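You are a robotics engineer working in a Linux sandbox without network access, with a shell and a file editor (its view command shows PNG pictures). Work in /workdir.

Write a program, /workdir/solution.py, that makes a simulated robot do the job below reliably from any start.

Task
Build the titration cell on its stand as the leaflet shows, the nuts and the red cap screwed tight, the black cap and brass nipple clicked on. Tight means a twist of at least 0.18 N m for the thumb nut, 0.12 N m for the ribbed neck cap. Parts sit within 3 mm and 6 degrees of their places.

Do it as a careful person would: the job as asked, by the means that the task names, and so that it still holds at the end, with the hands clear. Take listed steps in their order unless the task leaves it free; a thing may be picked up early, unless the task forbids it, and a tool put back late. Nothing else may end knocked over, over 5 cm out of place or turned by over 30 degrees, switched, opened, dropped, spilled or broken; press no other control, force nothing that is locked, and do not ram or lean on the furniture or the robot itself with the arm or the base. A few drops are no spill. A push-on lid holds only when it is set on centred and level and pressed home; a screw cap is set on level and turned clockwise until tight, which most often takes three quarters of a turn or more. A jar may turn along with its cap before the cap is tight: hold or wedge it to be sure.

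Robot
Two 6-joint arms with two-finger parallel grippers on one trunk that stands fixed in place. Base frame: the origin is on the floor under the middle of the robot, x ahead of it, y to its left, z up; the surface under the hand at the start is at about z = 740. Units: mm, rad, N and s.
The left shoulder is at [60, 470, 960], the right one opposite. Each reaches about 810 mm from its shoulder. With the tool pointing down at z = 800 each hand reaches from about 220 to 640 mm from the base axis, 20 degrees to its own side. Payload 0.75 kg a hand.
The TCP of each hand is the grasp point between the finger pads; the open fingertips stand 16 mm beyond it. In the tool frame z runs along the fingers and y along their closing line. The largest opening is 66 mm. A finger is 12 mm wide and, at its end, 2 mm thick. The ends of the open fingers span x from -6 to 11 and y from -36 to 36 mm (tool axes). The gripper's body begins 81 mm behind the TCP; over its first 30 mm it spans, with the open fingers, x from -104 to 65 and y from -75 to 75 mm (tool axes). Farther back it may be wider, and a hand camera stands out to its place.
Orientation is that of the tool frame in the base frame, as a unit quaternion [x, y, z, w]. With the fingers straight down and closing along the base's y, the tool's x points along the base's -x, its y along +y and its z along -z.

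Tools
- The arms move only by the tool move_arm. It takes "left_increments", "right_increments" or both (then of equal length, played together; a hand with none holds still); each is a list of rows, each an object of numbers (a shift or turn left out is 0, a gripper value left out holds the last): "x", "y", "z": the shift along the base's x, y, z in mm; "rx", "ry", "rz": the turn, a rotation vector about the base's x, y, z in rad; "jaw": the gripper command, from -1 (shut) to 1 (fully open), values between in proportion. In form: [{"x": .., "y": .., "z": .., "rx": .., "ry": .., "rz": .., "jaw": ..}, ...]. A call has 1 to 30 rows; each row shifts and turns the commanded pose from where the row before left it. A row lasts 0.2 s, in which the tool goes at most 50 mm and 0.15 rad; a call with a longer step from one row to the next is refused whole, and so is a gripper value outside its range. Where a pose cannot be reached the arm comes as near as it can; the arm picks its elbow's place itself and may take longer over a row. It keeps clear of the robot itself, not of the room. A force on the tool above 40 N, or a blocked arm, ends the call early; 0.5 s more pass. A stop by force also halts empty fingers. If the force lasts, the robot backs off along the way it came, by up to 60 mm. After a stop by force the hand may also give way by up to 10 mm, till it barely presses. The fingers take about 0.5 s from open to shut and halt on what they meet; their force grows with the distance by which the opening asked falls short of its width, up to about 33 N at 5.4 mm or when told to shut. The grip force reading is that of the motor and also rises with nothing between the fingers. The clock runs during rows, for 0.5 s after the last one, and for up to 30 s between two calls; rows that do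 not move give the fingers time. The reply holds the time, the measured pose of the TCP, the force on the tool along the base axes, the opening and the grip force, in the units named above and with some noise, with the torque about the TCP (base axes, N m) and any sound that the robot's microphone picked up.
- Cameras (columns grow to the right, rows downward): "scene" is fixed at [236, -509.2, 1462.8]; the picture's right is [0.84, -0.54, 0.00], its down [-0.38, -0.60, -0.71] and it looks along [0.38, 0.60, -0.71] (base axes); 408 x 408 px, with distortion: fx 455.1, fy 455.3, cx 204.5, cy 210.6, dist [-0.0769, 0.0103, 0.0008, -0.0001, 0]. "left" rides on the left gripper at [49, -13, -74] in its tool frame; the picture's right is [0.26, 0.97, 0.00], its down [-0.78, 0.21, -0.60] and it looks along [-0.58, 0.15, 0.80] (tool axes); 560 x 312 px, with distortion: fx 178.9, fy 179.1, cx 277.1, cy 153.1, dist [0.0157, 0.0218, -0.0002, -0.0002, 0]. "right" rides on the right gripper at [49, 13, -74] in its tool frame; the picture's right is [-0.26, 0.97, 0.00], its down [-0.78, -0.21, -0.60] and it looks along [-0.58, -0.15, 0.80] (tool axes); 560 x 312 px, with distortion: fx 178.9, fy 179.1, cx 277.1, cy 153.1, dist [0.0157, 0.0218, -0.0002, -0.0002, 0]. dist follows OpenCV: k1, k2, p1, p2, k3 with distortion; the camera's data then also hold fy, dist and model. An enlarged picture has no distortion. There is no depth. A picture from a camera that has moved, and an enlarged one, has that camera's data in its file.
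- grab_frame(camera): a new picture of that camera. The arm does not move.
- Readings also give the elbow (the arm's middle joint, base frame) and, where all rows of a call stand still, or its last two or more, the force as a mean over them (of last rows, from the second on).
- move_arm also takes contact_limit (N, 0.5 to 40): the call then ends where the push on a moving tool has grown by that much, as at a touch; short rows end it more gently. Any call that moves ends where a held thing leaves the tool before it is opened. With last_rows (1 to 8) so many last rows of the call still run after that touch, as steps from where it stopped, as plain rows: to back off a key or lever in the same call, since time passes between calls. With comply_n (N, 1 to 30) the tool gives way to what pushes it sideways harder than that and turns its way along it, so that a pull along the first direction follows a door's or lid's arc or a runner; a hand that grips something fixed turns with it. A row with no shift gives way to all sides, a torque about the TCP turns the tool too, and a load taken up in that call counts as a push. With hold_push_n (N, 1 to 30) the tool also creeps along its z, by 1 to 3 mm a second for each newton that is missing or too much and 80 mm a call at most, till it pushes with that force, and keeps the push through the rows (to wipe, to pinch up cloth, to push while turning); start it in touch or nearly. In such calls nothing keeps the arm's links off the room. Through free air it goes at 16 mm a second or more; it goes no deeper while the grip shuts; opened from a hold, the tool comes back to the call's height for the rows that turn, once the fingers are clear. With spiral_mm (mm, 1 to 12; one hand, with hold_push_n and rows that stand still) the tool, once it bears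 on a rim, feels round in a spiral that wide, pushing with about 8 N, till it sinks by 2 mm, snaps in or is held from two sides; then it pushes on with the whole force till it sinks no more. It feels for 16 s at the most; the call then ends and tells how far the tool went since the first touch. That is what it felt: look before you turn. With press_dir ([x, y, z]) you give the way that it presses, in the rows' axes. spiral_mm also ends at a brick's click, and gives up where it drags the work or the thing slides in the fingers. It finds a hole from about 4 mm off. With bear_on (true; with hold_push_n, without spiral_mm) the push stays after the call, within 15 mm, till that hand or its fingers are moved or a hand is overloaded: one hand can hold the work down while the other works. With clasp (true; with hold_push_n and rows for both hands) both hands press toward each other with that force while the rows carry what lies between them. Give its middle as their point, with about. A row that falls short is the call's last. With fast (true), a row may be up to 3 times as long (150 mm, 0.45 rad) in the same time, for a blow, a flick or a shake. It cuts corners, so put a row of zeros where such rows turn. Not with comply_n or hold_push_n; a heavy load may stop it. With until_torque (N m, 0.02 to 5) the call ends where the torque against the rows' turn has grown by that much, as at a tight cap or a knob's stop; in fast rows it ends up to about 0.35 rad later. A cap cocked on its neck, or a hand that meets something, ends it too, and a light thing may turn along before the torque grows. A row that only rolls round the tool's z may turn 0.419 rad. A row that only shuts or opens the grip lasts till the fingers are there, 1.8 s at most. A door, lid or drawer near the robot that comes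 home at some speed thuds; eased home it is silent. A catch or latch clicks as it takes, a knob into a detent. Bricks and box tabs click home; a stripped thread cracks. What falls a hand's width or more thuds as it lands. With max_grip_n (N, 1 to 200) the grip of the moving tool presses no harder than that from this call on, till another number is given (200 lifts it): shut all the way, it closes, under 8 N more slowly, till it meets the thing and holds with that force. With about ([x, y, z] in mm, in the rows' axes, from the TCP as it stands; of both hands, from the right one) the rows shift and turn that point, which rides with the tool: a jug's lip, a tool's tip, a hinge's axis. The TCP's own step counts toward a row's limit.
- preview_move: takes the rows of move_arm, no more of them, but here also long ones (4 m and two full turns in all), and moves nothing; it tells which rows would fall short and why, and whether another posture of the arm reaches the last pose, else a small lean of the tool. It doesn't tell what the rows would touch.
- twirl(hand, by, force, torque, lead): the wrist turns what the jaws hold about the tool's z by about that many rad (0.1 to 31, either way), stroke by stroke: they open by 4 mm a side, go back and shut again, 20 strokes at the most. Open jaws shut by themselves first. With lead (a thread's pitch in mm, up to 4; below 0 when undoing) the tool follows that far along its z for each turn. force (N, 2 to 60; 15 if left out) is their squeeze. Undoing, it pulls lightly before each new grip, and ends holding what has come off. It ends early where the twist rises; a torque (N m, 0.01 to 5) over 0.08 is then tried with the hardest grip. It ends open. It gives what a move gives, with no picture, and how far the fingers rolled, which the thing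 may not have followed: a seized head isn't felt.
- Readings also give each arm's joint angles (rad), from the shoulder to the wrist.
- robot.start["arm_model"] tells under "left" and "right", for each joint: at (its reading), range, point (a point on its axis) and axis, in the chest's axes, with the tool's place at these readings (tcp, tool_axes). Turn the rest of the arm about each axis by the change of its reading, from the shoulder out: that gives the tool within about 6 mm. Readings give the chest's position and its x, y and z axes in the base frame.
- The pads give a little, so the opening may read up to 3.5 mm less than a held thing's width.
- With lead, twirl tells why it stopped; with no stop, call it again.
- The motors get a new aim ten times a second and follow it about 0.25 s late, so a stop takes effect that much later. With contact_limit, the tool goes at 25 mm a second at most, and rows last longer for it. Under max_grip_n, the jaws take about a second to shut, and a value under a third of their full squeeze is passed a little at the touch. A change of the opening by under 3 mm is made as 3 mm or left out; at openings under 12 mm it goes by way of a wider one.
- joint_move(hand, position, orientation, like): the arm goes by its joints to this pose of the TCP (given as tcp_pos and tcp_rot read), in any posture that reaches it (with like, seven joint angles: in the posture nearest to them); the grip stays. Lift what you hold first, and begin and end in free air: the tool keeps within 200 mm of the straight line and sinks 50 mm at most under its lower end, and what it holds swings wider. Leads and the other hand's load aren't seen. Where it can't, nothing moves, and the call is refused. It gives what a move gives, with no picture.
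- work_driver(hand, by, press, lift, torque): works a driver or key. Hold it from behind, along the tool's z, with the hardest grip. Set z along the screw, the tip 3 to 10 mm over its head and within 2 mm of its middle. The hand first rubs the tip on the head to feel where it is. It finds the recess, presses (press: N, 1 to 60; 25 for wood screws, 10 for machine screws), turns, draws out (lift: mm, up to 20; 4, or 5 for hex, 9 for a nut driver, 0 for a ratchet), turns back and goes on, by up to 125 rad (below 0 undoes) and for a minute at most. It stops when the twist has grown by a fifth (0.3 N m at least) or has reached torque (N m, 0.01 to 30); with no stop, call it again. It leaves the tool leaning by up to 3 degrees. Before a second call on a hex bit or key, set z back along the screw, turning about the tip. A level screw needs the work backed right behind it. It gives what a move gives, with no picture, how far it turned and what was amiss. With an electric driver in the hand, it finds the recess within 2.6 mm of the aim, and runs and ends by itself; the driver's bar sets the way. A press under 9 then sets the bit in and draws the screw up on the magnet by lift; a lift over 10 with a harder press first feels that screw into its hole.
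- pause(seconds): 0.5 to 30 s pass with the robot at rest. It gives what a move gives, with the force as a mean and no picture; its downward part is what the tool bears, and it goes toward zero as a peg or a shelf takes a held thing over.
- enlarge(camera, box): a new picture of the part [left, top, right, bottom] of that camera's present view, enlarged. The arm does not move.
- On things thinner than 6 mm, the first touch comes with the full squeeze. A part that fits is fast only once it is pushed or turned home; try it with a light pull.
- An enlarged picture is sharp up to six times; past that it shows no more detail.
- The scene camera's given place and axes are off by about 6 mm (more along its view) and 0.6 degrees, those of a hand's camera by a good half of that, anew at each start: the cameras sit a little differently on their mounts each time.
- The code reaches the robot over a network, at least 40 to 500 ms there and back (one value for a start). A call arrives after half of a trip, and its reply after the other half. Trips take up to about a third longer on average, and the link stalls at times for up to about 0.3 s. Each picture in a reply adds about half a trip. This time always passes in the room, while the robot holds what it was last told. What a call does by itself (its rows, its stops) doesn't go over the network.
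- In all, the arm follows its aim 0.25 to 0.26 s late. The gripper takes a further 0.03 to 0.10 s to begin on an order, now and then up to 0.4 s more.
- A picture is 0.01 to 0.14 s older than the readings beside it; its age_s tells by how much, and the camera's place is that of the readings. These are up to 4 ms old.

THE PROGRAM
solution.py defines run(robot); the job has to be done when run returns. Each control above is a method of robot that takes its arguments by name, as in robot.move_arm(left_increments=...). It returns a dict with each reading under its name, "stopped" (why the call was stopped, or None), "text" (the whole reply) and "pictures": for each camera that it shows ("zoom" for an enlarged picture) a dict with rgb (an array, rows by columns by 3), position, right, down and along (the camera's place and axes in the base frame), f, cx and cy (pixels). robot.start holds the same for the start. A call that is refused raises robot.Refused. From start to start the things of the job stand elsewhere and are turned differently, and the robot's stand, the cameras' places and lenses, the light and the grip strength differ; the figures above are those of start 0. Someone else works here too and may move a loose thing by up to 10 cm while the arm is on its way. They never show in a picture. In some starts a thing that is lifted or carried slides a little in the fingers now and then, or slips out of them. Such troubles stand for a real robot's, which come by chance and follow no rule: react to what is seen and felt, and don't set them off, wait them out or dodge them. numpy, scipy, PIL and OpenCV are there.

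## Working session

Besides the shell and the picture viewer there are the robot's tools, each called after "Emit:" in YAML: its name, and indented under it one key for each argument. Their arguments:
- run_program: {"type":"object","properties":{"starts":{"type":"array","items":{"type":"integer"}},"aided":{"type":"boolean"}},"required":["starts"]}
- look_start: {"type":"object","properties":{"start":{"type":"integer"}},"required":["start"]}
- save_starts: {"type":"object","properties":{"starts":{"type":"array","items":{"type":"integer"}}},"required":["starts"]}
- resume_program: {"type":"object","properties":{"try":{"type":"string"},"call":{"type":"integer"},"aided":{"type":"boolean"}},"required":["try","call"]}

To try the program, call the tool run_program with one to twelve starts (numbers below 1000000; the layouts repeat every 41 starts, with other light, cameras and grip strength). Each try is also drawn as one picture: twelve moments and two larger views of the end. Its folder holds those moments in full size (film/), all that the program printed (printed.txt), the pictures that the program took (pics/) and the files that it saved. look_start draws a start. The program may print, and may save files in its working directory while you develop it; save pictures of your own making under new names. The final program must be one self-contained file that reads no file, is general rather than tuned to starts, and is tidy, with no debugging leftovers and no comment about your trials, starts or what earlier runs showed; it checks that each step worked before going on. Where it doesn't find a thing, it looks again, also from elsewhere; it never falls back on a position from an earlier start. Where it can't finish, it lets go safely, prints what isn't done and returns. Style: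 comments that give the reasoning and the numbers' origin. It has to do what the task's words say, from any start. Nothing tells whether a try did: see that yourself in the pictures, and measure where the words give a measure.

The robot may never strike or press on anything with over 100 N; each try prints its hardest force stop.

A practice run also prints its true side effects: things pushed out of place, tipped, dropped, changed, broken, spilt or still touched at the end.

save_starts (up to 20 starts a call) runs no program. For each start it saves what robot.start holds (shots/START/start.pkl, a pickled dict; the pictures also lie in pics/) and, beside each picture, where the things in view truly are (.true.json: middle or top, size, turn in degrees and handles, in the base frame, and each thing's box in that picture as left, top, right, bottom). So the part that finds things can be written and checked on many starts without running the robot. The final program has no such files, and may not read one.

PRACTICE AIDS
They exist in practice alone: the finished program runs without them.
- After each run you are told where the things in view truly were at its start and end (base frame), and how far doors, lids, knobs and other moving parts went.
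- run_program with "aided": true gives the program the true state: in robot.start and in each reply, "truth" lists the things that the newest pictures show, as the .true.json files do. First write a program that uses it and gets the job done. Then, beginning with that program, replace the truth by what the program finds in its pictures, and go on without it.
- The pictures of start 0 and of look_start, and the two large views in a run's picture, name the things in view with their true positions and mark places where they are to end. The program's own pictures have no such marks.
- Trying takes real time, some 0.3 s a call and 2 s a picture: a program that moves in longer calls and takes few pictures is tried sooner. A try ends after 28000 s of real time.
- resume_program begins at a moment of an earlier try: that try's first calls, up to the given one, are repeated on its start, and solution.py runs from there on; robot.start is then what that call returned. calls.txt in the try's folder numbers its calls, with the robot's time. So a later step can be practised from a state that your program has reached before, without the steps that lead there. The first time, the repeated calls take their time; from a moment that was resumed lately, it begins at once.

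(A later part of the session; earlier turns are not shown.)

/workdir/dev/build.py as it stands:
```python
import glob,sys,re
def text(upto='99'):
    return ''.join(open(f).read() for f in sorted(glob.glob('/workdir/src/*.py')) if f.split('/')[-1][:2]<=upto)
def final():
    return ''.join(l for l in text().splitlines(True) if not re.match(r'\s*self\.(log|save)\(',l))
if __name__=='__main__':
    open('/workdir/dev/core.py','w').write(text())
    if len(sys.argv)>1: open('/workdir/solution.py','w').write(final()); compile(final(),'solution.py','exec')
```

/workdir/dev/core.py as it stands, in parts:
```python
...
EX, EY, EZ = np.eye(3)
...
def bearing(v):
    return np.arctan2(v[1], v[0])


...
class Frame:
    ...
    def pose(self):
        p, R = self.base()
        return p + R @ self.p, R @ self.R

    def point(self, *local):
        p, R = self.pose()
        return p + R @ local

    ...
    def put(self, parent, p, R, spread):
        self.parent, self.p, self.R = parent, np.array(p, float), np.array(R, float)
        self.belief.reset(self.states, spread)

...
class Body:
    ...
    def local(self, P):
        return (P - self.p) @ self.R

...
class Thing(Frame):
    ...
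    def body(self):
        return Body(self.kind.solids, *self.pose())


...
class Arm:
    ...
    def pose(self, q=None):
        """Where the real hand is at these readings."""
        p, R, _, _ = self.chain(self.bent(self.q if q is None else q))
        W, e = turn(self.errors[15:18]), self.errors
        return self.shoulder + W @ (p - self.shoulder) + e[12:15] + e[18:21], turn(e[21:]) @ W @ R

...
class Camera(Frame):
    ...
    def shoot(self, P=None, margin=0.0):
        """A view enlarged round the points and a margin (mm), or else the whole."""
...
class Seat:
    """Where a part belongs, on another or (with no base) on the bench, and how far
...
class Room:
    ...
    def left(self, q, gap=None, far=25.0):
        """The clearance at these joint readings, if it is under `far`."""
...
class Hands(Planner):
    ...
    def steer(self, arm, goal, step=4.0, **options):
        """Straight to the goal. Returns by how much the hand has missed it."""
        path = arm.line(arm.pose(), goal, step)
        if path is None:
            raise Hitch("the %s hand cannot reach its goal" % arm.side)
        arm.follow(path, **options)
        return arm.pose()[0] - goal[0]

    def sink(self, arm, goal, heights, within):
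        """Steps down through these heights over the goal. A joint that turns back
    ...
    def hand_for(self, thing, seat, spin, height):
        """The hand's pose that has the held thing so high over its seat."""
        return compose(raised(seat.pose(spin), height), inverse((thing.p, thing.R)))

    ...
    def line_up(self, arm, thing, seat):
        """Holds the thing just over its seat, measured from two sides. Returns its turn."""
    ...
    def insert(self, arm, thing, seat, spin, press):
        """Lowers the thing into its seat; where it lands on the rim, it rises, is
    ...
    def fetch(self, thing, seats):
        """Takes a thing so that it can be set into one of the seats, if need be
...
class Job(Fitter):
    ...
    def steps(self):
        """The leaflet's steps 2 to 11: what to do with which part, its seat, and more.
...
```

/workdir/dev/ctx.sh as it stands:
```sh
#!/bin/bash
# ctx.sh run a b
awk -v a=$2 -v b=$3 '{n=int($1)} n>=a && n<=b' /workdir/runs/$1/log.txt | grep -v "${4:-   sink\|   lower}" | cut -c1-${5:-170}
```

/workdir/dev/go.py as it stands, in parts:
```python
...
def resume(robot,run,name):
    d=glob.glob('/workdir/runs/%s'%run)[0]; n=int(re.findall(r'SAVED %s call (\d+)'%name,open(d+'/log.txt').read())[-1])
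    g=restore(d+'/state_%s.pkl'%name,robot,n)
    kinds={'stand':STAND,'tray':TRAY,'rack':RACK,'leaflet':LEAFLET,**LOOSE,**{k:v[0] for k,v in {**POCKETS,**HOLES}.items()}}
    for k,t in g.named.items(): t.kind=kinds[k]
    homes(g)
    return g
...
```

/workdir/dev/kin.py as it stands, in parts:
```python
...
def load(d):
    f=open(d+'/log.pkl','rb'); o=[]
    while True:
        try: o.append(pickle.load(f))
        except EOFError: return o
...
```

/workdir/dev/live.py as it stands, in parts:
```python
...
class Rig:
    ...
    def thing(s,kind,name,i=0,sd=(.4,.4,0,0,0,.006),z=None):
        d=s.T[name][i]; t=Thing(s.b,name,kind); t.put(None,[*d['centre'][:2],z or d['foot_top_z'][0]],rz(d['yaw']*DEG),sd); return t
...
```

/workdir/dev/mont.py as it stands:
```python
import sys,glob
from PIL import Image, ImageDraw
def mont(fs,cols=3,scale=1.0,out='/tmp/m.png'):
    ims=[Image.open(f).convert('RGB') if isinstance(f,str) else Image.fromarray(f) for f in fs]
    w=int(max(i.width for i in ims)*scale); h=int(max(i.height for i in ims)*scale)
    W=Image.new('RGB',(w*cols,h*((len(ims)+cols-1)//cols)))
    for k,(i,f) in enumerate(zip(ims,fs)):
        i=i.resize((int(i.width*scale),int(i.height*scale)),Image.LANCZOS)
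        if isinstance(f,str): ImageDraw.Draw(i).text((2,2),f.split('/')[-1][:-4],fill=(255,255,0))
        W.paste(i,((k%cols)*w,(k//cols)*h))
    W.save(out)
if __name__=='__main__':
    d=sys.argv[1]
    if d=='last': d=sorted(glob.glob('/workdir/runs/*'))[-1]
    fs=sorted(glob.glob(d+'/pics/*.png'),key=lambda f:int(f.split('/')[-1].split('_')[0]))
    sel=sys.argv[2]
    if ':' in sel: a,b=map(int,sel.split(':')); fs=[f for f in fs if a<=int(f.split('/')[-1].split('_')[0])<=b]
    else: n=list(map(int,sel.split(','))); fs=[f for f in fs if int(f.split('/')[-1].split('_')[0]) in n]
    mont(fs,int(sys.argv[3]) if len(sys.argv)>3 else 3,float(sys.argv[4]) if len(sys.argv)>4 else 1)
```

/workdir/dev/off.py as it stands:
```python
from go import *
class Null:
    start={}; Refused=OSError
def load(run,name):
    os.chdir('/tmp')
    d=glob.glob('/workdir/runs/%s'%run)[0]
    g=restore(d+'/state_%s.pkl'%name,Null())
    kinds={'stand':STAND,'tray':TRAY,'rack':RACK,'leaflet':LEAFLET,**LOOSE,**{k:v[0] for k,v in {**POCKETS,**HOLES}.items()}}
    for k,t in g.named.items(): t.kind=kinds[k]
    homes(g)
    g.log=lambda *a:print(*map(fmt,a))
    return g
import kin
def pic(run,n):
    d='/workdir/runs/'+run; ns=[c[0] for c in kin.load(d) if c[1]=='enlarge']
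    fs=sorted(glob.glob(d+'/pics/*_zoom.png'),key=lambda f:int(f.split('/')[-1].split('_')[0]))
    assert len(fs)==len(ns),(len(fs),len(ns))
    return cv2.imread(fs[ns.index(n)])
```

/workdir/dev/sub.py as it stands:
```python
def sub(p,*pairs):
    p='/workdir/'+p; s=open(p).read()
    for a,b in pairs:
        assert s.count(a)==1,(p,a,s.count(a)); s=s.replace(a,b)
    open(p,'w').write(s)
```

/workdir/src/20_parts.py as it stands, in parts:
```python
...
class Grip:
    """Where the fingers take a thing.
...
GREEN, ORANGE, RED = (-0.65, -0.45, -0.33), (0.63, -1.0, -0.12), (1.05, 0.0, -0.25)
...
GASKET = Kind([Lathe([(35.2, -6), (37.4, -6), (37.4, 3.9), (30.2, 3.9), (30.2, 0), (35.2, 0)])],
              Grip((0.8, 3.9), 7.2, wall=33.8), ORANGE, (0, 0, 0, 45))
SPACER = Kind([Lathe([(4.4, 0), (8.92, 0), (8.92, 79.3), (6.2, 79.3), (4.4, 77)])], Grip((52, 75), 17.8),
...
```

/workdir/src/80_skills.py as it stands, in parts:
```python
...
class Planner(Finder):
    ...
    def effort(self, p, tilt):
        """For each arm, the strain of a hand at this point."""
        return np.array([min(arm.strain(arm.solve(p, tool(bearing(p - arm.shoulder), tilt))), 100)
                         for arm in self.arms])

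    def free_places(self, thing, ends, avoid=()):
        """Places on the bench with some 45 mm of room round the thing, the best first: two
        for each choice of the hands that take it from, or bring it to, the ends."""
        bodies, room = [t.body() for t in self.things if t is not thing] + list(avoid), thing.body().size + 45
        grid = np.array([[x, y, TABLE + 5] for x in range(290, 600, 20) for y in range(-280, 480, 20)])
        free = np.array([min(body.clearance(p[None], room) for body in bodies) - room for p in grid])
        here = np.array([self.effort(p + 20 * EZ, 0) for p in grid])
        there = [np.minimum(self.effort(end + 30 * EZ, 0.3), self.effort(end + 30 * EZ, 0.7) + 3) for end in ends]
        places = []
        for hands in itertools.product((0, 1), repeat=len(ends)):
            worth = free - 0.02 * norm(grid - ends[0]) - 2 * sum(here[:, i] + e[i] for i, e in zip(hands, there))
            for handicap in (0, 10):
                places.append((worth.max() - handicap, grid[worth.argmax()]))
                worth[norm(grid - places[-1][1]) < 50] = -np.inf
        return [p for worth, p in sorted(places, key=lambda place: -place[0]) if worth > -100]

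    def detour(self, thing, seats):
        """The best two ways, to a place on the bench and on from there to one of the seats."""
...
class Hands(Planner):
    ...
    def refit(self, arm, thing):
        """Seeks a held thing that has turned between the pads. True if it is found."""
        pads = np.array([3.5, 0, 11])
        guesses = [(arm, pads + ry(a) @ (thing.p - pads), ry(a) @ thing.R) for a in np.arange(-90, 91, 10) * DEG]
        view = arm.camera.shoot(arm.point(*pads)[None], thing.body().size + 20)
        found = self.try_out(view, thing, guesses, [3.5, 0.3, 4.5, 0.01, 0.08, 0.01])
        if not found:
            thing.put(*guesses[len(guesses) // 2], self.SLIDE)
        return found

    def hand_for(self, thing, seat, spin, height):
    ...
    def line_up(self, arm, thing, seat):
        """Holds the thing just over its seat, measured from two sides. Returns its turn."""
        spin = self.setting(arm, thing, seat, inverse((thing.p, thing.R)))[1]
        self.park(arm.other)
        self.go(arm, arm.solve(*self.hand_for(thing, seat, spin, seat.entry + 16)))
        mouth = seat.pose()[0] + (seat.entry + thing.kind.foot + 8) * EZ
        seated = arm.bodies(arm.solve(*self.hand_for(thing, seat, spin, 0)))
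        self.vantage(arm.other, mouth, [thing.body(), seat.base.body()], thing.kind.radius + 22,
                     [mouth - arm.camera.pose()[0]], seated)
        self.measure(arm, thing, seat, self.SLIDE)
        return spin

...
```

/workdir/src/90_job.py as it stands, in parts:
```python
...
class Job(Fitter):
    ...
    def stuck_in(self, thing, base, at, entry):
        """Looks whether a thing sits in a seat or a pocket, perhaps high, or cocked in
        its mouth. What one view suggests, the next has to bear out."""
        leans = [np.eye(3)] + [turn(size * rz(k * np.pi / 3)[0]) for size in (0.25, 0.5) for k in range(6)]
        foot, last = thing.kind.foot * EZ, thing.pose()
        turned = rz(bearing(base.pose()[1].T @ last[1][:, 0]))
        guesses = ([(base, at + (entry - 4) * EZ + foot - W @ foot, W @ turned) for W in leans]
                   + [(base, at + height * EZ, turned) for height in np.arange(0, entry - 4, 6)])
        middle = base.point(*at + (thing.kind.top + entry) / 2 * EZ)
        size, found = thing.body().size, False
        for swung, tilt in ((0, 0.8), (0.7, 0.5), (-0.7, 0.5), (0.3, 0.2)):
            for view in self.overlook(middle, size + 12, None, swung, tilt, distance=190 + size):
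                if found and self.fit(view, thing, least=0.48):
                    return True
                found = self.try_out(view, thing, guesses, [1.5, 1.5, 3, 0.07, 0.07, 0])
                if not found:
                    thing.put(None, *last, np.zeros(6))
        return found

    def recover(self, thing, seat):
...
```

```bash
cd /workdir; for f in runs/0[2-5]*/log.txt; do grep -B4 "held thing left" $f | awk -v f=$(echo $f | cut -d/ -f2) '/grasped/{g=$3" "$4" "$5" "$6" "$7" "$8" "$9" "$10} /lifted/{l="L"$3} /left the tool/{print f,$1,$5,$6,g,l; g="";l=""}'; done | cut -c1-130; echo; for f in runs/04[3-7]*/log.txt runs/052*/log.txt; do grep -A1 "grasped gasket" $f | awk '/grasped/{printf "%s ",$4} /lifted/{printf "L%s; ",$3}'; done; echo;  for f in runs/04[3-7]*/log.txt runs/052*/log.txt; do grep -A1 "grasped head" $f | awk '/grasped/{printf "%s ",$4} /lifted/{printf "L%s; ",$3}'; done; cd dev; python3 fits.py 052_start49 312:440 5 0.38 200 >/dev/null; cat fits.py
```

```text
045_start0 302 row 5 head 15.20 15.50 [ 0.7 -0.8 0.4] [-3.5 
046_start15 543 row 1  
046_start15 787 row 1  
046_start19 704 row 1  
046_start44 311 row 5 head 15.20 15.50 [-0.4 1.2 -1.1] [-4. 1.2 
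052_start49 87 row 3 gasket 6.30 7.20 [ 0.3 -0.6 0.9] [-2.9 L6.10
052_start49 312 row 9 gasket 5.50 7.20 [-2.1 0.5 -1.8] [-3.7 -0.2 L5.50
052_start52 270 row 1 gasket 6.60 7.20 [-0.4 -0.1 -0.5] [ 0.2 L6.30
052_start54 304 row 6 head 15.60 15.50 [-0. 0.6 -0.7] [-2.2 0.9 L15.60

6.70 L6.70; 6.50 L6.50; 6.80 L6.80; 5.80 L5.80; 5.80 L5.80; 6.00 L5.90; 6.20 L6.20; 6.60 L6.60; 6.60 L6.60; 6.20 L6.20; 6.50 L6.50; 6.70 L6.70; 6.10 L6.00; 6.00 L6.00; 5.90 L5.90; 5.80 L5.80; 6.40 L6.20; 5.50 L5.50; 6.00 L5.80; 6.60 L6.60; 6.80 L6.80; 6.10 L6.10; 5.90 L5.90; 6.50 L6.50; 6.50 L6.50; 6.60 L6.60; 5.50 L5.50; 6.20 L6.20; 6.10 L6.10; 6.60 L6.60; 5.90 L5.90; 5.80 L5.80; 6.70 L6.70; 6.20 L6.20; 6.20 L6.20; 6.50 L6.50; 5.80 L5.80; 6.50 L6.50; 6.20 L6.20; 5.70 L5.70; 5.70 L5.70; 6.60 L6.60; 6.50 L6.50; 6.30 L6.10; 5.70 L5.70; 5.50 L5.50; 2.70 3.00 L3.00; 5.50 L5.50; 5.90 L5.90; 6.60 L6.30; 6.90 L6.90; 7.00 L7.00; 6.50 L6.50; 6.80 L6.80; 6.60 L6.60; 
15.20 L15.20; 15.20 L15.20; 15.40 L15.40; 15.10 L15.10; 15.00 L15.00; 15.20 L15.20; 15.40 L15.40; 15.00 L15.00; 15.20 15.10 L15.10; 15.20 L15.20; 15.00 L15.00; 15.40 L15.40; 15.30 L15.30; 15.10 L15.10; 15.40 L15.40; 15.10 L15.10; 15.20 L15.20; 15.30 L15.30; 15.20 L15.20; 15.20 15.20 L15.20; 15.10 L15.10; 15.10 L15.10; 15.40 L15.40; 15.20 L15.20; 15.20 L15.20; 15.00 L15.00; 15.40 L15.40; 15.40 L15.40; 15.10 L15.10; 15.20 L15.20; 15.50 L15.50; 15.00 L15.00; 15.20 L15.20; 15.20 L15.20; 15.10 L15.10; 15.60 L15.60; 15.20 L15.20; 15.20 L15.20; import sys,glob
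from mont import mont
d=sys.argv[1]
d=sorted(glob.glob('/workdir/runs/*'))[-1] if d=='last' else sorted(glob.glob('/workdir/runs/%s*'%d))[0]
fs=sorted(glob.glob(d+'/fits/*.jpg')); key=lambda f:int(f.split('/')[-1].split('_')[0])
sel=sys.argv[2]
if ':' in sel: a,b=map(int,sel.split(':')); fs=[f for f in fs if a<=key(f)<=b]
else: n=list(map(int,sel.split(','))); fs=[f for f in fs if key(f) in n]
import cv2
mont([cv2.imread(f)[...,::-1] for f in fs[:int(sys.argv[5]) if len(sys.argv)>5 else 16]],int(sys.argv[3]) if len(sys.argv)>3 else 3,float(sys.argv[4]) if len(sys.argv)>4 else .7)
```

```bash
cd /workdir; cat > dev/pv.py <<'EOF'
# montage of a dev run's enlarged pictures by call numbers
import sys; sys.path.insert(0,'/workdir/dev')
import kin,glob,cv2,numpy as np
from mont import mont
d='/workdir/runs/'+sys.argv[1]; ns=[c[0] for c in kin.load(d) if c[1]=='enlarge']
fs=sorted(glob.glob(d+'/pics/*_zoom.png'),key=lambda f:int(f.split('/')[-1].split('_')[0]))[-len(ns):]
sel=sys.argv[2]
want=(lambda n,r=[*map(int,sel.split(':'))] if ':' in sel else None: r[0]<=n<=r[1]) if ':' in sel else (lambda n: str(n) in sel.split(','))
ims=[]
for n,f in zip(ns,fs):
    if want(n):
        im=cv2.imread(f)[...,::-1].copy(); cv2.putText(im,str(n),(4,30),0,1.1,(255,255,0),2); ims.append(im)
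mont(ims,int(sys.argv[3]),float(sys.argv[4]))
EOF
python3 dev/pv.py 052_start49 301:440 6 0.4; dev/ctx.sh 052_start49 340 404 'sink|lower| gasket 0\.|blob' 150 | head -40
```

```text
341.265 left gasket 0.41 [212] d [1.1 0.9 0.2] [ 0.2 -0.5  0.5] 0.14s
343.266 left gasket 0.42 [206] d [ 0.1 -0.1 -0.2] [ 0.3 -0.   0.1] 0.28s
344    sink 12.0 [-1.2  0.8 -1.7] [ 1.1 -0.3  2. ]
345    sink 7.0 [-0.5 -0.5  0.7] [ 0.9 -0.3  1.7]
346    sink 3.0 [ 0.3 -0.2  0.7] [-0.1 -1.   2.3]
348 grasped gasket 2.70 7.20 [-0.9 -1.2 -0.5] [-0.4 -1.4  5.2]
349 LOST gasket the fingers missed it
352.267 left stand 0.65 0.64 0.64 0.34 [308  73  50  17] d [-1.2 -0.8  0.1] [ 0.   0.  -0.7] 1.81s
352 SAVED lost call 352
354.268 left gasket 0.35 [202] d [ 0.3  2.5 -8.3] [6.9 5.8 0. ] 0.13s
354.269 left gasket 0.29 [199] d [-0.9 -1.5 -4. ] [-6.8  2.2 -0. ] 0.06s
354.270 left gasket 0.30 [196] d [-0.9 -0.  -3.6] [-0.6  7.8 -0. ] 0.06s
354.271 left gasket 0.34 [197] d [ 0.2  1.4 -3. ] [5.9 1.6 0. ] 0.05s
354.272 left gasket 0.28 [201] d [-0.8  0.5 -5.1] [-0.3  2.3 -0. ] 0.08s
354.273 left gasket 0.35 [200] d [ -0.    2.1 -10. ] [ 0.5 -4.7  0. ] 0.11s
354.274 left gasket 0.40 [200] d [ -2.2  -0.9 -10.1] [-3.8  0.3 -0. ] 0.15s
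354.275 left gasket 0.29 [201] d [-0.5  0.2 -6.7] [-2.4  2.8 -0. ] 0.17s
354.276 left gasket 0.33 [182] d [-1.  -1.5 -9. ] [-1.2 -2.6 -0. ] 0.15s
354.277 left gasket 0.32 [184] d [-2.1  1.2 -7.2] [1.2 0.5 0. ] 0.12s
354.278 left gasket 0.26 [202] d [-1.7  0.6 -6.7] [-1.6 -5.6  0. ] 0.11s
354.279 left gasket 0.33 [195] d [-1.1  1.5 -4.7] [-0.8  1.6  0. ] 0.09s
354.280 left gasket 0.28 [202] d [-1.1  2.5 -9.6] [-1.7 -5.1 -0. ] 0.07s
354.281 left gasket 0.34 [198] d [ 0.5  1.1 -1.7] [-5.8 -2.7  0. ] 0.06s
354.282 left gasket 0.40 [200] d [ -2.2  -0.9 -10.1] [-3.8  0.3 -0. ] 0.13s
356.283 left gasket 0.47 [182] d [-2.   2.4 -9. ] [3.7 2.4 0. ] 0.20s
356.284 left gasket 0.41 [185] d [-2.1  1.8 -0.1] [-4.5  1.4  0. ] 0.16s
356.285 left gasket 0.43 [184] d [-1.2  0.7 -1.5] [-1.6  4.9  0. ] 0.16s
356.286 left gasket 0.42 [185] d [-0.4  1.6 -2.5] [ 0.  -1.4  0. ] 0.12s
356.287 left gasket 0.40 [198] d [-2.3  1.1 -9.1] [-2.2  5.6  0. ] 0.18s
356.288 left gasket 0.43 [192] d [-1.7  2.9 -8. ] [-0.8 -4.6  0. ] 0.14s
356.289 left gasket 0.41 [192] d [-1.4  3.1 -4.2] [0.  3.1 0. ] 0.12s
356.290 left gasket 0.44 [183] d [-3.1 -2.1 -2.2] [ 0.2 -3.4 -0. ] 0.13s
356.291 left gasket 0.41 [179] d [ 0.3  1.6 -4.4] [-0.2 -0.4  0. ] 0.11s
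356.292 left gasket 0.45 [190] d [-3.1  0.7 -9.6] [-0.9  2.6 -0. ] 0.05s
356.293 left gasket 0.41 [201] d [ -1.8   0.9 -10.6] [ 1.3  2.2 -0. ] 0.05s
356.294 left gasket 0.39 [201] d [-1.3  3.7 -7. ] [ 0.2 -2.4  0. ] 0.07s
356.295 left gasket 0.41 [194] d [ -4.4   1.3 -10.8] [-2.6 -1.6 -0. ] 0.07s
356.296 left gasket 0.48 [180] d [-1.6  2.3 -7.6] [3.7 2.3 0. ] 0.05s
356.297 left gasket 0.48 [180] d [-1.6  2.3 -7.6] [3.7 2.3 0. ] 0.07s
358.298 left gasket 0.40 [189] d [ 0.1  2.1 -8.6] [7.1 1.8 0. ] 0.43s
```

View /tmp/m.png

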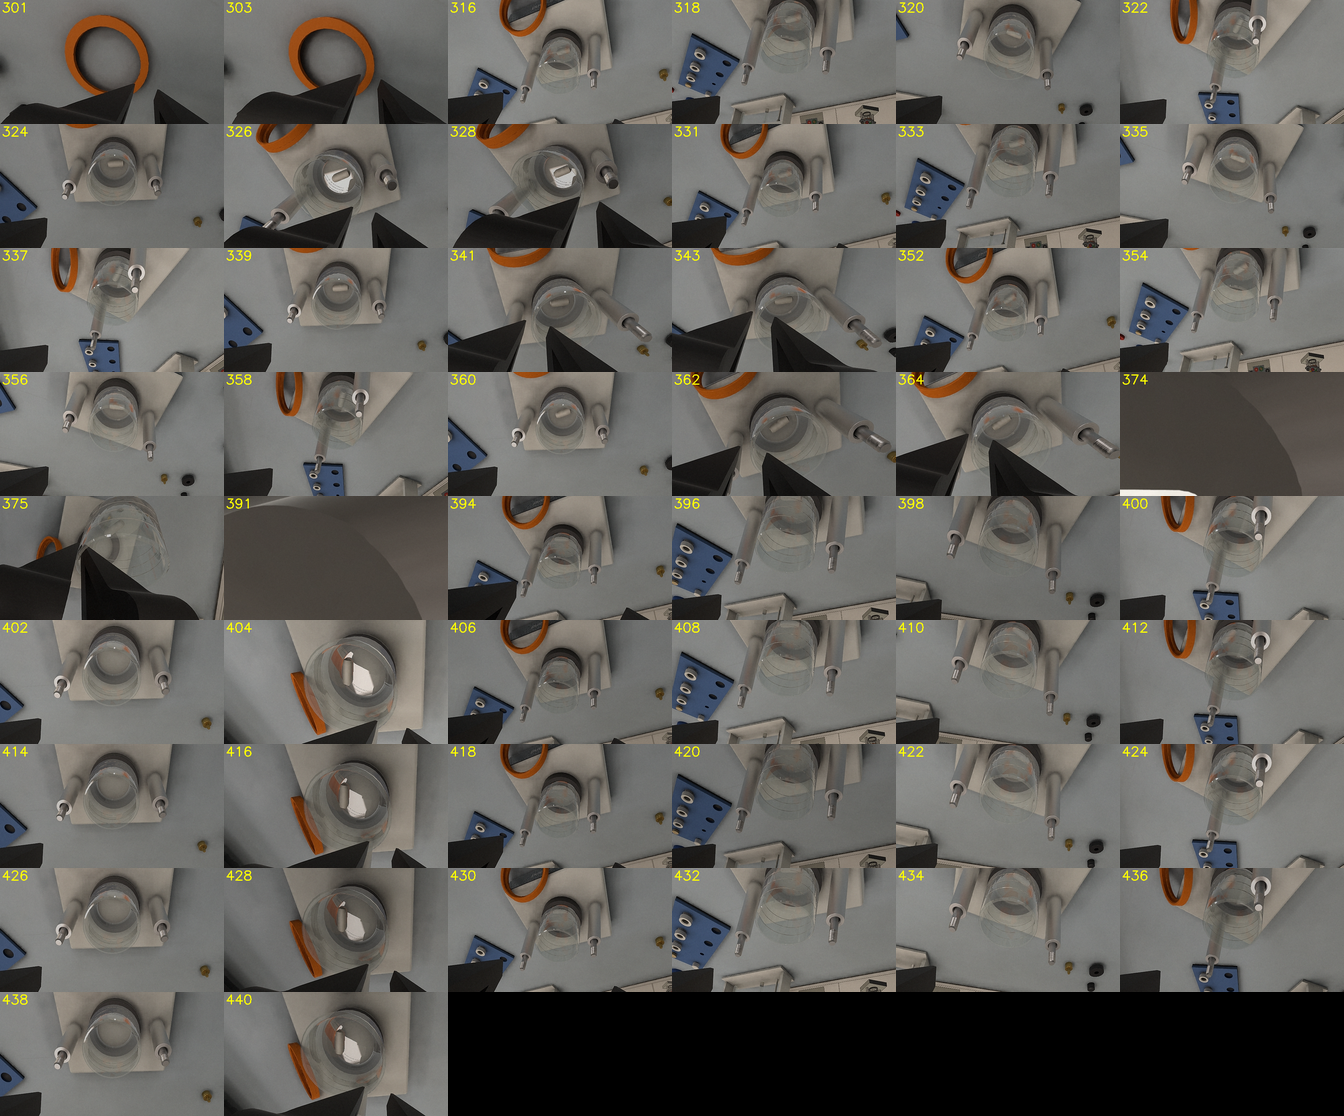

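```bash
cd /workdir; for f in runs/04[5-7]*/log.txt runs/052*/log.txt; do grep -B2 -A3 "bar at" $f | awk -v f=$(echo $f | cut -d/ -f2) '/bar at/{sub(/.*bar at/,"");a=$0} /TEXT/{sub(/.*TEXT/,"");t=$0} /SEATED bar/{sub(/.*SEATED bar/,"");print f,a,"->",$0,t}'; done | cut -c1-120; dev/ctx.sh 052_start48 214 267 'xxx' 150 | grep -v "sink [17]" | head -50
```

```text
045_start0  [-0.6 -0.1 42.9] [ 1.8 -0.8  1.4] ->  [-1.2 -0.1  7.5] 0.35 
045_start13  [-0.  -0.  44.1] [ 0.1 -1.1  1. ] ->  [1.7 1.7 7.5] -3.05 
045_start15  [ 0.7  0.1 43.4] [ 0.2 -0.6  2. ] ->  [-0.1  0.1  7.5] 1.40 
045_start16  [ 0.6 -0.5 43.6] [ 1.5 -1.   2. ] ->  [-0.5  0.8  7.5] 0.64 
045_start17  [-0.2  0.3 43.2] [ 0.8 -1.3  1.7] ->  [0.9 0.3 7.5] -1.02 
045_start4  [-0.6 -1.  42.5] [-4.5  4.2  1.3] ->  [-0.5 -0.1  7.5] -0.95 
046_start1  [-0.7 -0.5 42.2] [-0.4  0.1  2.2] ->  [-1.1  0.1  7.5] -0.55 
046_start14  [ 0.1 -0.4 42.8] [ 0.1 -0.1  1.4] ->  [-2.4  0.2  7.5] -0.74 
046_start15  [ 0.4 -0.7 44.9] [ 2.3 -2.7 -2.6] ->  [-0.4  0.1  7.5] 0.37 
046_start19  [ 0.   0.4 44.6] [-4.9  6.7  0.3] ->  [-2.6  0.3  7.5] 0.09 
046_start4  [ 0.1  0.1 43.1] [-3.   4.4 -0.1] ->  [0.9 0.4 7.5] -1.05 
046_start43  [ 0.7  0.5 43.5] [0.5 0.  1.8] ->  [-0.3  1.1  7.5] -3.47 
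046_start44  [-0.7  0.4 43.3] [0.9 0.3 1.9] ->  [ 0.9 -0.2  7.5] -0.22 
047_start1  [-0.4 -0.5 43.5] [ 1.8 -1.3  2.1] ->  [-1.1 -0.4  7.5] 0.36 
047_start15  [-0.5 -0.9 42.4] [ 1.2 -1.2  2.3] ->  [ 0.8 -1.   7.5] 3.85 
047_start17  [-0.3  0.2 44.2] [-0.3  0.9  1.2] ->  [2.5 1.1 7.5] -2.42 
047_start18  [-0.5 -0.3 44.8] [ 6.   7.8 -0.6] ->  [-1.7  0.1  7.5] 1.74 
047_start19  [-0.5  0.  43.4] [ 1.2 -2.1  1. ] ->  [-1.2 -0.4  7.5] 0.34 
047_start46  [ 0.  -0.3 43.1] [0.5 0.6 2.7] ->  [-0.4  0.7  7.5] -0.61 
047_start47  [ 0.2 -0.2 43.8] [-0.3 -0.8  1.5] ->  [0.4 0.  7.5] 1.11 
047_start48  [-0.3  0.3 44. ] [-5.5 -7.  -0.4] ->  [0.3 0.5 7.5] 1.27 
052_start41  [ 0.   0.4 42.2] [ 0.9 -0.6  1.8] ->  [0.7 0.4 7.5] 0.30 
052_start43  [ 0.5 -0.5 44.1] [ 0.1 -0.9  1.8] ->  [0.9 0.2 7.5] -2.86 
052_start45  [-0.7  0.3 43.6] [ 1.3 -1.3  1.7] ->  [-1.8  0.1  7.5] 0.72 
052_start48  [ 0.2 -1.2 41.7] [ 4.5  6.5 -2.2] ->  [10.5  1.7  7.5] -16.89 
052_start49  [-0.3  0.6 43.2] [ 2.4 -0.9  2.4] ->  [-2.8 -0.3  7.5] 0.48 
052_start51  [ 0.5  0.  43.6] [ 0.3 -0.7  2.5] ->  [ 1.9 -0.2  7.5] 0.54 
052_start52  [-0.4 -0.8 43.8] [1.2 0.1 1.4] ->  [-1.6  0.3  7.5] -0.52 
052_start53  [-0.1 -0.3 41.8] [ 5.3  9.6 -1.1] ->  [1.3 0.3 7.5] -0.18 
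052_start54  [ 0.2  0.6 45.3] [ 0.1 -0.4  1.1] ->  [6.6 3.7 7.5] -6.80 
052_start57  [-0.6  0.4 43.4] [0.2 0.6 1.5] ->  [-2.3 -0.1  7.5] 0.29 
216.110 right stir bar 0.72 [60] d [ 0.1 -1.1  0. ] [-0.2  0.1 -0. ] 0.22s
218.111 right stir bar 0.68 [64] d [-0.2  0.3 -0.3] [-0.   0.1 -0. ] 0.16s
221    sink 3.0 [ 1.9 -0.2  1.5] [0.5 0.  1.9]
223 grasped stir bar 7.40 8.90 [-0.9  0.3 -0.3] [ 0.2 -0.2  1.2]
224 lifted 7.40 [ 5.1  1.3 -2.3]
228.112 right stir bar 0.69 [34] d [ 0.6  0.8 -0.1] [ 0.4 -0.8 -0. ] 0.34s
230    sink 6.5 [-0.9 -0.6  0. ] [-6.4 -4.   2.4]
231    sink 3.5 [ 0.6 -0.4 -0.1] [-5.1 -2.6  1.9]
232    lower 5.4 5.8 [0.1 0.2 0.4] [-5.1 -4.5  0.8]
233    lower 3.4 2.7 [ 0.1  0.3 -0.7] [-0.1 -1.3  3.4]
234    lower 0.7 2.7 [0.4 0.6 2. ] [-8.1 -6.1  6.5]
237.113 right stir bar 0.68 [101] d [ 3.  -2.6  0.2] [-0.   0.  -0.4] 0.23s
237 plan stir bar (1, 'right', 90)
239.114 right stir bar 0.68 [98] d [-0.3  0.   0.1] [ 0.2 -0.3  0.2] 0.26s
241.115 right stir bar 0.65 [97] d [ 0.1 -0.5  0.1] [0.  0.1 0.1] 0.28s
244    sink 3.0 [1.  0.5 0.8] [0.5 1.8 2. ]
246 grasped stir bar 7.00 8.90 [-0.3 -0.4 -0. ] [0.9 0.2 5.5]
247 lifted 7.00 [-1.1 -0.8 -3.1]
247 plan stir bar (7, 'right', 90)
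252.116 left cup 0.72 0.66 [193  66] d [-0.2  0.2 -0.3] [ 0. -0.  0.] 0.64s
252.117 left stir bar 0.56 [44] d [0.1 0.8 0.1] [-0.4 -0.  -0.1] 0.12s
253.118 right cup 0.60 0.53 [344 322] d [ 0.  -0.1 -0.7] [-0.2 -0.  -0. ] 0.50s
253.119 right stir bar 0.58 [30] d [ 0.1 -1.  -0.3] [ 0.2 -0.  -0.8] 0.12s
254    sink 36.0 [-1.2  2.3  4.3] [ 6.4  8.4 -0.1]
255    sink 20.0 [-0.2  0.5 -0.9] [1.1 2.  1.7]
257    sink 4.0 [ 0.  -0.2 -0.5] [ 5.9  6.5 -0.7]
258    sink 0.0 [-2.5 -2.5 -7.8] [3.7 3.7 1.5]
261    sink 3.0 [ 0.8  0.3 -1.3] [0.8 1.6 1.6]
262    sink 0.0 [-0.8 -0.8 -1.8] [ 4.5  6.5 -2.2]
262 bar at [ 0.2 -1.2 41.7] [ 4.5  6.5 -2.2]
267.120 right stir bar 0.46 0.59 [ 73 643] d [ 1.7 -8.4  0.2] [  0.1   0.  -16.9] 0.58s
267 SEATED bar [10.5  1.7  7.5] -16.89
267 SAVED stir_bar call 267
267 plan gasket (10, 'left', 0)
```

```bash
cd /workdir; python3 dev/pv.py 052_start48 245:267 3 0.75; cp /tmp/m.png /tmp/a.png; python3 dev/pv.py 052_start54 242:262 3 0.75; python3 -c "
import cv2,numpy as np
cv2.imwrite('/tmp/m.png',np.vstack([cv2.imread('/tmp/a.png'),cv2.imread('/tmp/m.png')]))"
```

```text
(no output)
```

View /tmp/m.png

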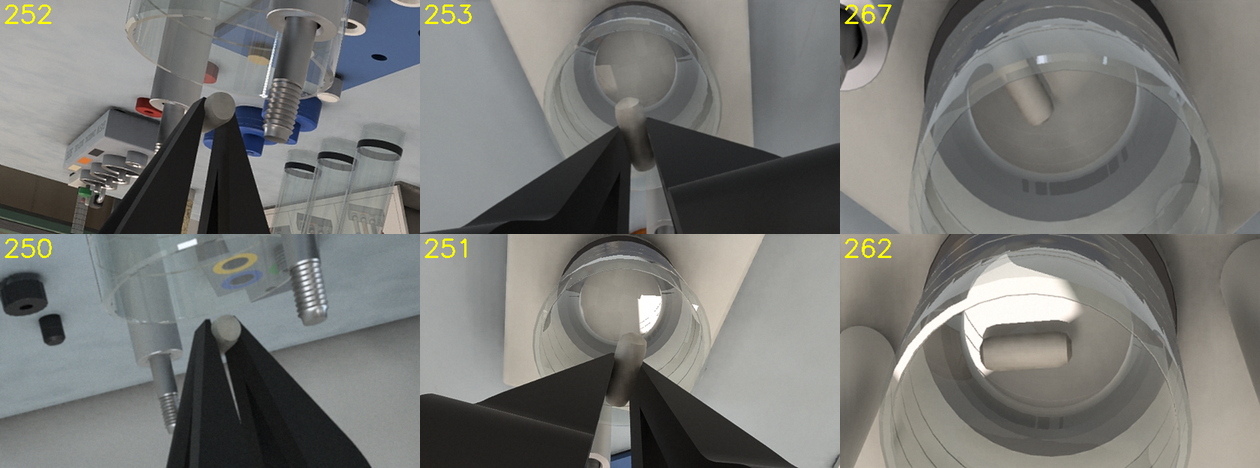

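```bash
cd /workdir; grep SAVED runs/052_start54/log.txt | sed -n 7,10p; cat > solution.py <<'EOF'
import sys; sys.path.insert(0,'/workdir/dev')
from go import *
def run(robot):
    g=resume(robot,'052_start54','cup'); bar=g.named['stir bar']; cup=g.named['cup']
    seat=[s for s in g.steps() if s[1]=='stir bar'][0][2]; drop=36
    along = bearing(cup.pose()[1].T @ g.named["stand"].R[:, 0])
    turns = [rz(along + end) @ ry(side * np.pi / 2) for end in (0, np.pi) for side in (1, -1)]
    way = g.fetch(bar, [Seat(cup, seat.at + drop * EZ - R[:, 2] * bar.kind.top / 2, seat.entry + 4 - drop, R, keyed=True, play=4) for R in turns])
    arm, over = way.arm, way.seat
    spin = g.line_up(arm, bar, over); print('hold',bar.p,bar.R[:,2],arm.pose()[1][:,2])
    g.sink(arm, g.hand_for(bar, over, spin, 0), (over.entry, 20, 10, 4, 0), 1.0)
    for h in range(-2,-37,-2):
        m=g.steer(arm,g.hand_for(bar, over, spin, h),learn=.2)
        print(drop+h,cup.body().local(bar.point(0,0,12.5)),m,arm.force,arm.gap)
        if m[2]>4: break
        if h in(-12,-22): g.left.camera.shoot(cup.point(0,0,70)[None],50)
    g.left.camera.shoot(cup.point(0,0,70)[None],50)
EOF
```

```text
188 SAVED cup_over call 188
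204 SAVED cup call 204
262 SAVED stir_bar call 262
279 SAVED gasket_over call 279
```

Emit:
resume_program:
  try: "runs/052_start54"
  call: 204

```text
start 54: the program ran to its end; ended at 425 s after 58 calls; force stops 0; side effects: tc bar is still touched; tc cup is still touched; picture: runs/053_start54/film.png
truly, at the start (base frame, mm): cell stand middle [501.0, 68.0, 813.0], turned -110.0 degrees; cell cup middle [650.0, 174.0, 777.0], turned -82.0 degrees; cell gasket middle [394.0, 240.0, 745.0], turned -97.0 degrees; cell head middle [363.0, 391.0, 754.0], turned -79.0 degrees; spacer middle [443.0, -77.0, 784.0], turned -73.0 degrees; spacer middle [459.0, -129.0, 784.0], turned -73.0 degrees; small stir bar middle [475.0, -182.0, 756.0], turned -73.0 degrees; joint sleeve middle [390.0, -93.0, 754.0], turned -73.0 degrees; joint sleeve middle [407.0, -145.0, 754.0], turned -73.0 degrees; joint sleeve middle [423.0, -198.0, 754.0], turned -73.0 degrees; septum plug middle [439.0, -250.0, 751.0], turned -73.0 degrees; generator electrode middle [661.0, -170.0, 806.0], turned -94.0 degrees; indicator electrode middle [654.0, -270.0, 810.0], turned -94.0 degrees; gas inlet middle [664.0, -121.0, 807.0], turned -94.0 degrees; bead tube middle [657.0, -220.0, 848.0], turned -94.0 degrees; vent stopper middle [491.0, -234.0, 754.0], turned -73.0 degrees
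truly, at the end (base frame, mm): cell stand middle [427.0, 93.0, 813.0], turned -111.0 degrees; cell cup middle [427.0, 90.0, 819.0], turned -72.0 degrees; cell gasket middle [394.0, 240.0, 745.0], turned -97.0 degrees; cell head middle [363.0, 391.0, 754.0], turned -79.0 degrees; spacer middle [446.0, 145.0, 820.0], turned -97.0 degrees; spacer middle [408.0, 42.0, 820.0], turned -99.0 degrees; small stir bar middle [429.0, 88.0, 816.0], turned -18.0 degrees; joint sleeve middle [389.0, -93.0, 754.0], turned -73.0 degrees; joint sleeve middle [405.0, -145.0, 754.0], turned -73.0 degrees; joint sleeve middle [421.0, -198.0, 754.0], turned -73.0 degrees; septum plug middle [436.0, -251.0, 751.0], turned -73.0 degrees; generator electrode middle [661.0, -170.0, 806.0], turned -94.0 degrees; indicator electrode middle [654.0, -270.0, 810.0], turned -94.0 degrees; gas inlet middle [664.0, -121.0, 807.0], turned -94.0 degrees; bead tube middle [657.0, -220.0, 848.0], turned -94.0 degrees; vent stopper middle [489.0, -235.0, 754.0], turned -73.0 degrees
hold [20.1  0.  13.3] [-1.  0.  0.] [-0.  0. -1.]
34 [ 0.3 -0.5 42.1] [-0.1 -0.6  0.6] [ 0.9 -0.8  3.3] 7.2
32 [ 0.3 -0.6 40.4] [-0.2 -0.6  0.9] [0.6 0.4 3.2] 7.2
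30 [ 0.3 -0.2 38.7] [ 0.  -0.4  1.2] [0.7 0.4 3.4] 7.2
28 [ 0.5  0.2 36.7] [ 0.5 -0.2  1.2] [0.1 1.1 2.7] 7.2
26 [ 1.2  0.2 35.5] [ 1.  -0.7  2. ] [ 0.6 -2.2 11.1] 7.2
24 [ 1.5  0.2 35.4] [ 1.1 -0.9  3.9] [ 0.9  0.  14.8] 7.2
22 [ 1.6  0.3 35.2] [ 1.2 -0.9  5.7] [-0.5  3.3 14.9] 7.2
```

```bash
cd /workdir; grep -v "sink\|lower" runs/053_start54/log.txt | cut -c1-150 | head -30; cat > /tmp/t.py <<'EOF'
import sys; sys.path.insert(0,'/workdir/dev')
from off import *
for r in ('052_start54','052_start48','052_start49','052_start57','052_start51'):
    L=[l for l in open('/workdir/runs/%s/log.txt'%r) if 'stir bar' in l and ' d ' in l]
    print(r); print(''.join(L[-5:]),end='')
EOF
python3 /tmp/t.py; cd dev; python3 fits.py 053_start54 226:250 3 0.62 9
```

```text
204 plan stir bar (0, 'right', 57) (1, 'left', 90)
208.1 right stir bar 0.71 [62] d [ 0.5 -0.7  0.4] [-0.4 -0.2  0.1] 0.07s
210.2 right stir bar 0.74 [66] d [-0.3  0.7 -0.6] [-0.1  0.   0.1] 0.07s
217 grasped stir bar 7.60 8.90 [-1.  -0.8 -0.4] [-4.5 -1.3  2.1]
218 lifted 7.60 [ 5.3  2.7 -2.6]
223.3 right stir bar 0.60 [36] d [-0.5  0.3 -3.1] [-0.  -1.  -0.1] 0.07s
232.4 right stir bar 0.76 [40] d [1.4 1.5 0. ] [ 0.  -0.5 -0.4] 0.07s
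232 plan stir bar (1, 'left', 89)
235.5 left stir bar 0.68 [98] d [-0.6 -0.4  0.2] [ 0.  -0.4 -0.1] 0.07s
237.6 left stir bar 0.69 [97] d [-0.1 -0.1 -0.1] [0.  0.1 0.1] 0.07s
242 grasped stir bar 7.20 8.90 [ 0.2 -0.4  0.1] [-3.3  7.3  1.2]
243 lifted 7.20 [-0.7  0.2 -3.2]
243 plan stir bar (8, 'left', 89)
247.7 right cup 0.61 0.68 [145  78] d [-0.  -1.  -0.3] [-0.   0.   0.1] 0.18s
247.8 right stir bar 0.55 [36] d [ 1.2  2.2 -0. ] [ 1.2 -0.4  0.4] 0.06s
248.9 left cup 0.64 0.66 [348 332] d [ 0.7 -0.5 -0.2] [ 0.1  0.  -0. ] 0.22s
248.10 left stir bar 0.41 [39] d [ 0.   0.8 -0.1] [ 0.6 -0.2 -0.5] 0.05s
052_start54
237.114 left stir bar 0.68 [98] d [-0.7 -0.2  0.1] [-0.  -0.2  0.1] 0.25s
239.115 left stir bar 0.66 [98] d [-0.1 -0.3  0. ] [ 0.1  0.1 -0.1] 0.14s
250.117 right stir bar 0.55 [34] d [ 1.4  2.5 -0.1] [-0.2  0.1  0.4] 0.08s
251.119 left stir bar 0.36 [36] d [-0.2 -0.1 -0.1] [-0.3  0.1  0.5] 0.06s
262.120 left stir bar 0.68 0.67 [ 72 623] d [ 1.1 -7.4  0.3] [-0.1 -0.  -6.8] 0.80s
052_start48
239.114 right stir bar 0.68 [98] d [-0.3  0.   0.1] [ 0.2 -0.3  0.2] 0.26s
241.115 right stir bar 0.65 [97] d [ 0.1 -0.5  0.1] [0.  0.1 0.1] 0.28s
252.117 left stir bar 0.56 [44] d [0.1 0.8 0.1] [-0.4 -0.  -0.1] 0.12s
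253.119 right stir bar 0.58 [30] d [ 0.1 -1.  -0.3] [ 0.2 -0.  -0.8] 0.12s
267.120 right stir bar 0.46 0.59 [ 73 643] d [ 1.7 -8.4  0.2] [  0.1   0.  -16.9] 0.58s
052_start49
272.132 left stir bar 0.66 [98] d [ 0.5  0.4 -0.1] [-0.1 -0.   0. ] 0.07s
274.133 left stir bar 0.68 [101] d [-0.   0.  -0.2] [0.1 0.  0. ] 0.29s
286.135 right stir bar 0.57 [42] d [ 0.2  0.4 -0.3] [ 0.8 -0.1  0.1] 0.13s
287.137 left stir bar 0.42 [33] d [0.  0.1 0.1] [ 0.4 -0.1 -0.3] 0.10s
298.138 left stir bar 0.57 0.66 [ 74 614] d [-0.8  3.1  0.1] [-0.   0.1  0.5] 0.19s
052_start57
234.121 left stir bar 0.70 [97] d [ 0.1 -0.5  0.3] [-0.3 -0.6  0. ] 0.10s
236.122 left stir bar 0.71 [102] d [-0.1 -0.1 -0. ] [-0.  -0.1 -0.1] 0.13s
248.124 right stir bar 0.51 [42] d [-1.2 -2.7  0.4] [ 0.4 -0.1 -0.3] 0.07s
249.126 left stir bar 0.33 [31] d [0.  0.1 0. ] [ 0.2 -0.1 -0.1] 0.05s
260.127 left stir bar 0.68 0.70 [ 73 619] d [-0.2  2.4  0.2] [-0.   0.1  0.3] 0.45s
052_start51
261.102 left stir bar 0.70 [99] d [-1.2  1.6  0.4] [-0.6  0.  -0. ] 0.22s
263.103 left stir bar 0.70 [97] d [-0.1  0.   0.2] [-0.2 -0.  -0.1] 0.21s
274.105 right stir bar 0.59 [40] d [-1.2  1.6  0.3] [ 0.4  0.1 -0.5] 0.33s
275.107 left stir bar 0.46 [39] d [ 0.4 -1.1  0.2] [-0.4 -0.1 -0.9] 0.23s
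286.108 left stir bar 0.56 0.70 [ 73 628] d [ 0.4 -2.3  0.1] [-0.1 -0.   0.5] 0.45s
```

View /tmp/m.png

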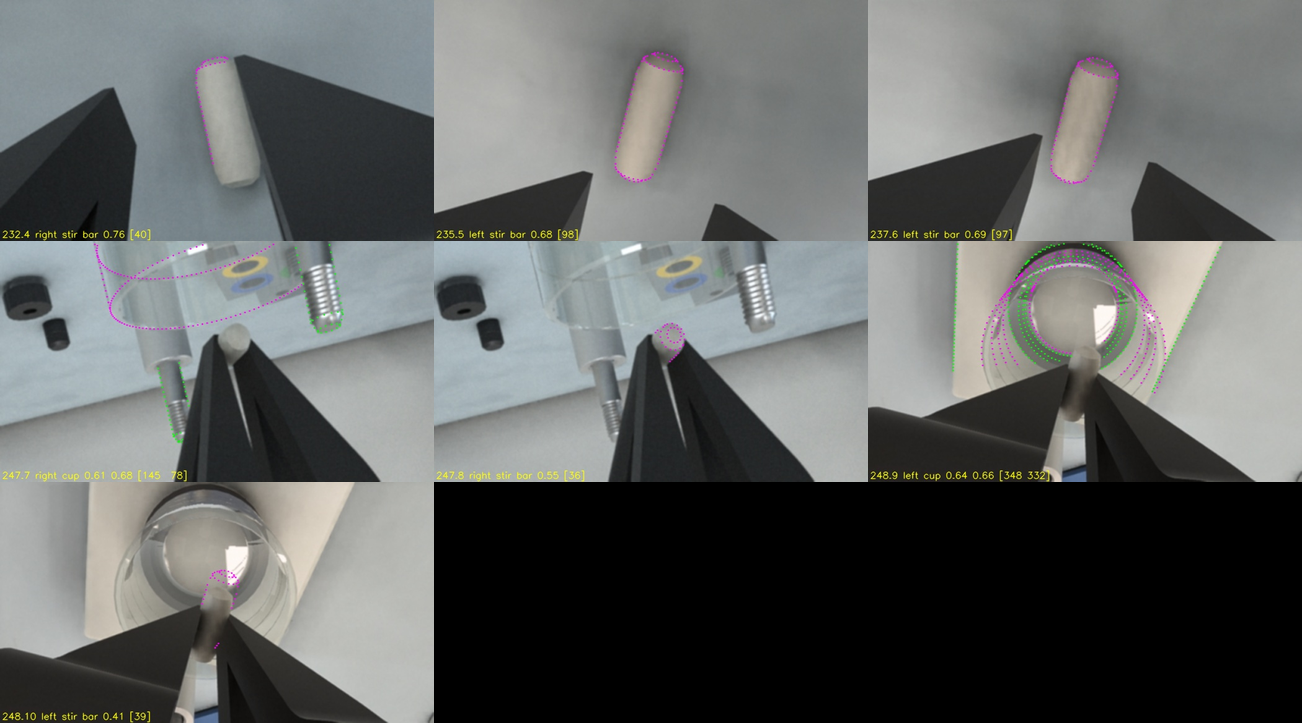

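```bash
cd /workdir; cat > /tmp/e.py <<'EOF'
import sys; sys.path.insert(0,'/workdir/dev')
from sub import sub
sub('src/80_skills.py',
("""[mouth - arm.camera.pose()[0]], seated)""","""[mouth - arm.camera.pose()[0], thing.pose()[1][:, 2]], seated)"""),
("""        there = [np.minimum(self.effort(end + 30 * EZ, 0.3), self.effort(end + 30 * EZ, 0.7) + 3) for end in ends]
""","""        there = [np.min([self.effort(end + 30 * EZ, tilt) + 6 * tilt for tilt in self.TILTS], 0) for end in ends]
"""))
sub('src/20_parts.py',
("""Grip((0.8, 3.9), 7.2, wall=33.8), ORANGE, (0, 0, 0, 45))""","""Grip((-2, 3.9), 7.2, wall=33.8), ORANGE, (0, 0, 0, 45), bold=1.2)"""))
sub('src/90_job.py',
("""                if not found:
                    thing.put(None, *last, np.zeros(6))
        return found
""","""        thing.put(None, *last, np.zeros(6))
        return False
"""))
EOF
python3 /tmp/e.py; python3 dev/build.py; sed -i 's/if h in(-12,-22)/if 0 and h in(-12,-22)/' solution.py; cat > /tmp/t.py <<'EOF'
import sys; sys.path.insert(0,'/workdir/dev')
from off import *
g=load('052_start41','indicator'); t=g.named
_,name,seat=[s for s in g.steps() if s[1]=='gas inlet'][0]; th=t[name]; kind=th.kind
print([(w.ease,w.arm and w.arm.side) for w in g.detour(th,[seat])])
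EOF
python3 /tmp/t.py
```

```text
[(np.float64(5.643031975674583), 'right'), (np.float64(0.4914854236768115), 'right')]
```

Emit:
resume_program:
  try: "runs/052_start54"
  call: 204

```text
start 54: the program ran to its end; ended at 429 s after 57 calls; force stops 0; side effects: tc bar is still touched; tc cup is still touched; picture: runs/054_start54/film.png
truly, at the start (base frame, mm): cell stand middle [501.0, 68.0, 813.0], turned -110.0 degrees; cell cup middle [650.0, 174.0, 777.0], turned -82.0 degrees; cell gasket middle [394.0, 240.0, 745.0], turned -97.0 degrees; cell head middle [363.0, 391.0, 754.0], turned -79.0 degrees; spacer middle [443.0, -77.0, 784.0], turned -73.0 degrees; spacer middle [459.0, -129.0, 784.0], turned -73.0 degrees; small stir bar middle [475.0, -182.0, 756.0], turned -73.0 degrees; joint sleeve middle [390.0, -93.0, 754.0], turned -73.0 degrees; joint sleeve middle [407.0, -145.0, 754.0], turned -73.0 degrees; joint sleeve middle [423.0, -198.0, 754.0], turned -73.0 degrees; septum plug middle [439.0, -250.0, 751.0], turned -73.0 degrees; generator electrode middle [661.0, -170.0, 806.0], turned -94.0 degrees; indicator electrode middle [654.0, -270.0, 810.0], turned -94.0 degrees; gas inlet middle [664.0, -121.0, 807.0], turned -94.0 degrees; bead tube middle [657.0, -220.0, 848.0], turned -94.0 degrees; vent stopper middle [491.0, -234.0, 754.0], turned -73.0 degrees
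truly, at the end (base frame, mm): cell stand middle [427.0, 93.0, 813.0], turned -111.0 degrees; cell cup middle [428.0, 90.0, 819.0], turned -72.0 degrees; cell gasket middle [394.0, 240.0, 745.0], turned -97.0 degrees; cell head middle [363.0, 391.0, 754.0], turned -79.0 degrees; spacer middle [446.0, 145.0, 820.0], turned -97.0 degrees; spacer middle [408.0, 42.0, 820.0], turned -99.0 degrees; small stir bar middle [430.0, 91.0, 817.0], turned -22.0 degrees; joint sleeve middle [390.0, -93.0, 754.0], turned -73.0 degrees; joint sleeve middle [406.0, -145.0, 754.0], turned -73.0 degrees; joint sleeve middle [422.0, -198.0, 754.0], turned -73.0 degrees; septum plug middle [438.0, -251.0, 751.0], turned -73.0 degrees; generator electrode middle [661.0, -170.0, 806.0], turned -94.0 degrees; indicator electrode middle [654.0, -270.0, 810.0], turned -94.0 degrees; gas inlet middle [664.0, -121.0, 807.0], turned -94.0 degrees; bead tube middle [657.0, -220.0, 848.0], turned -94.0 degrees; vent stopper middle [491.0, -234.0, 754.0], turned -73.0 degrees
hold [19.7  0.1 12.4] [-1.  0. -0.] [ 0.  0. -1.]
34 [-0.4  0.3 40.7] [ 0.   0.5 -0.8] [-2.2  2.4  2.3] 7.2
32 [-0.2  0.  40.2] [-0.1  0.1  0.7] [0.  0.3 3.2] 7.2
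30 [-1.3  1.1 37. ] [ 0.   1.6 -0.5] [-3.9  3.8  2.8] 7.2
28 [-0.3  1.1 36.9] [0.7 1.  1.4] [-1.7  3.3  5. ] 7.2
26 [ 0.3  1.2 36.7] [1.1 0.6 3.2] [-0.4  1.7  8. ] 7.2
24 [ 1.5  2.3 36.6] [2.6 0.5 5.1] [-2.6  4.1 12.7] 7.2
```

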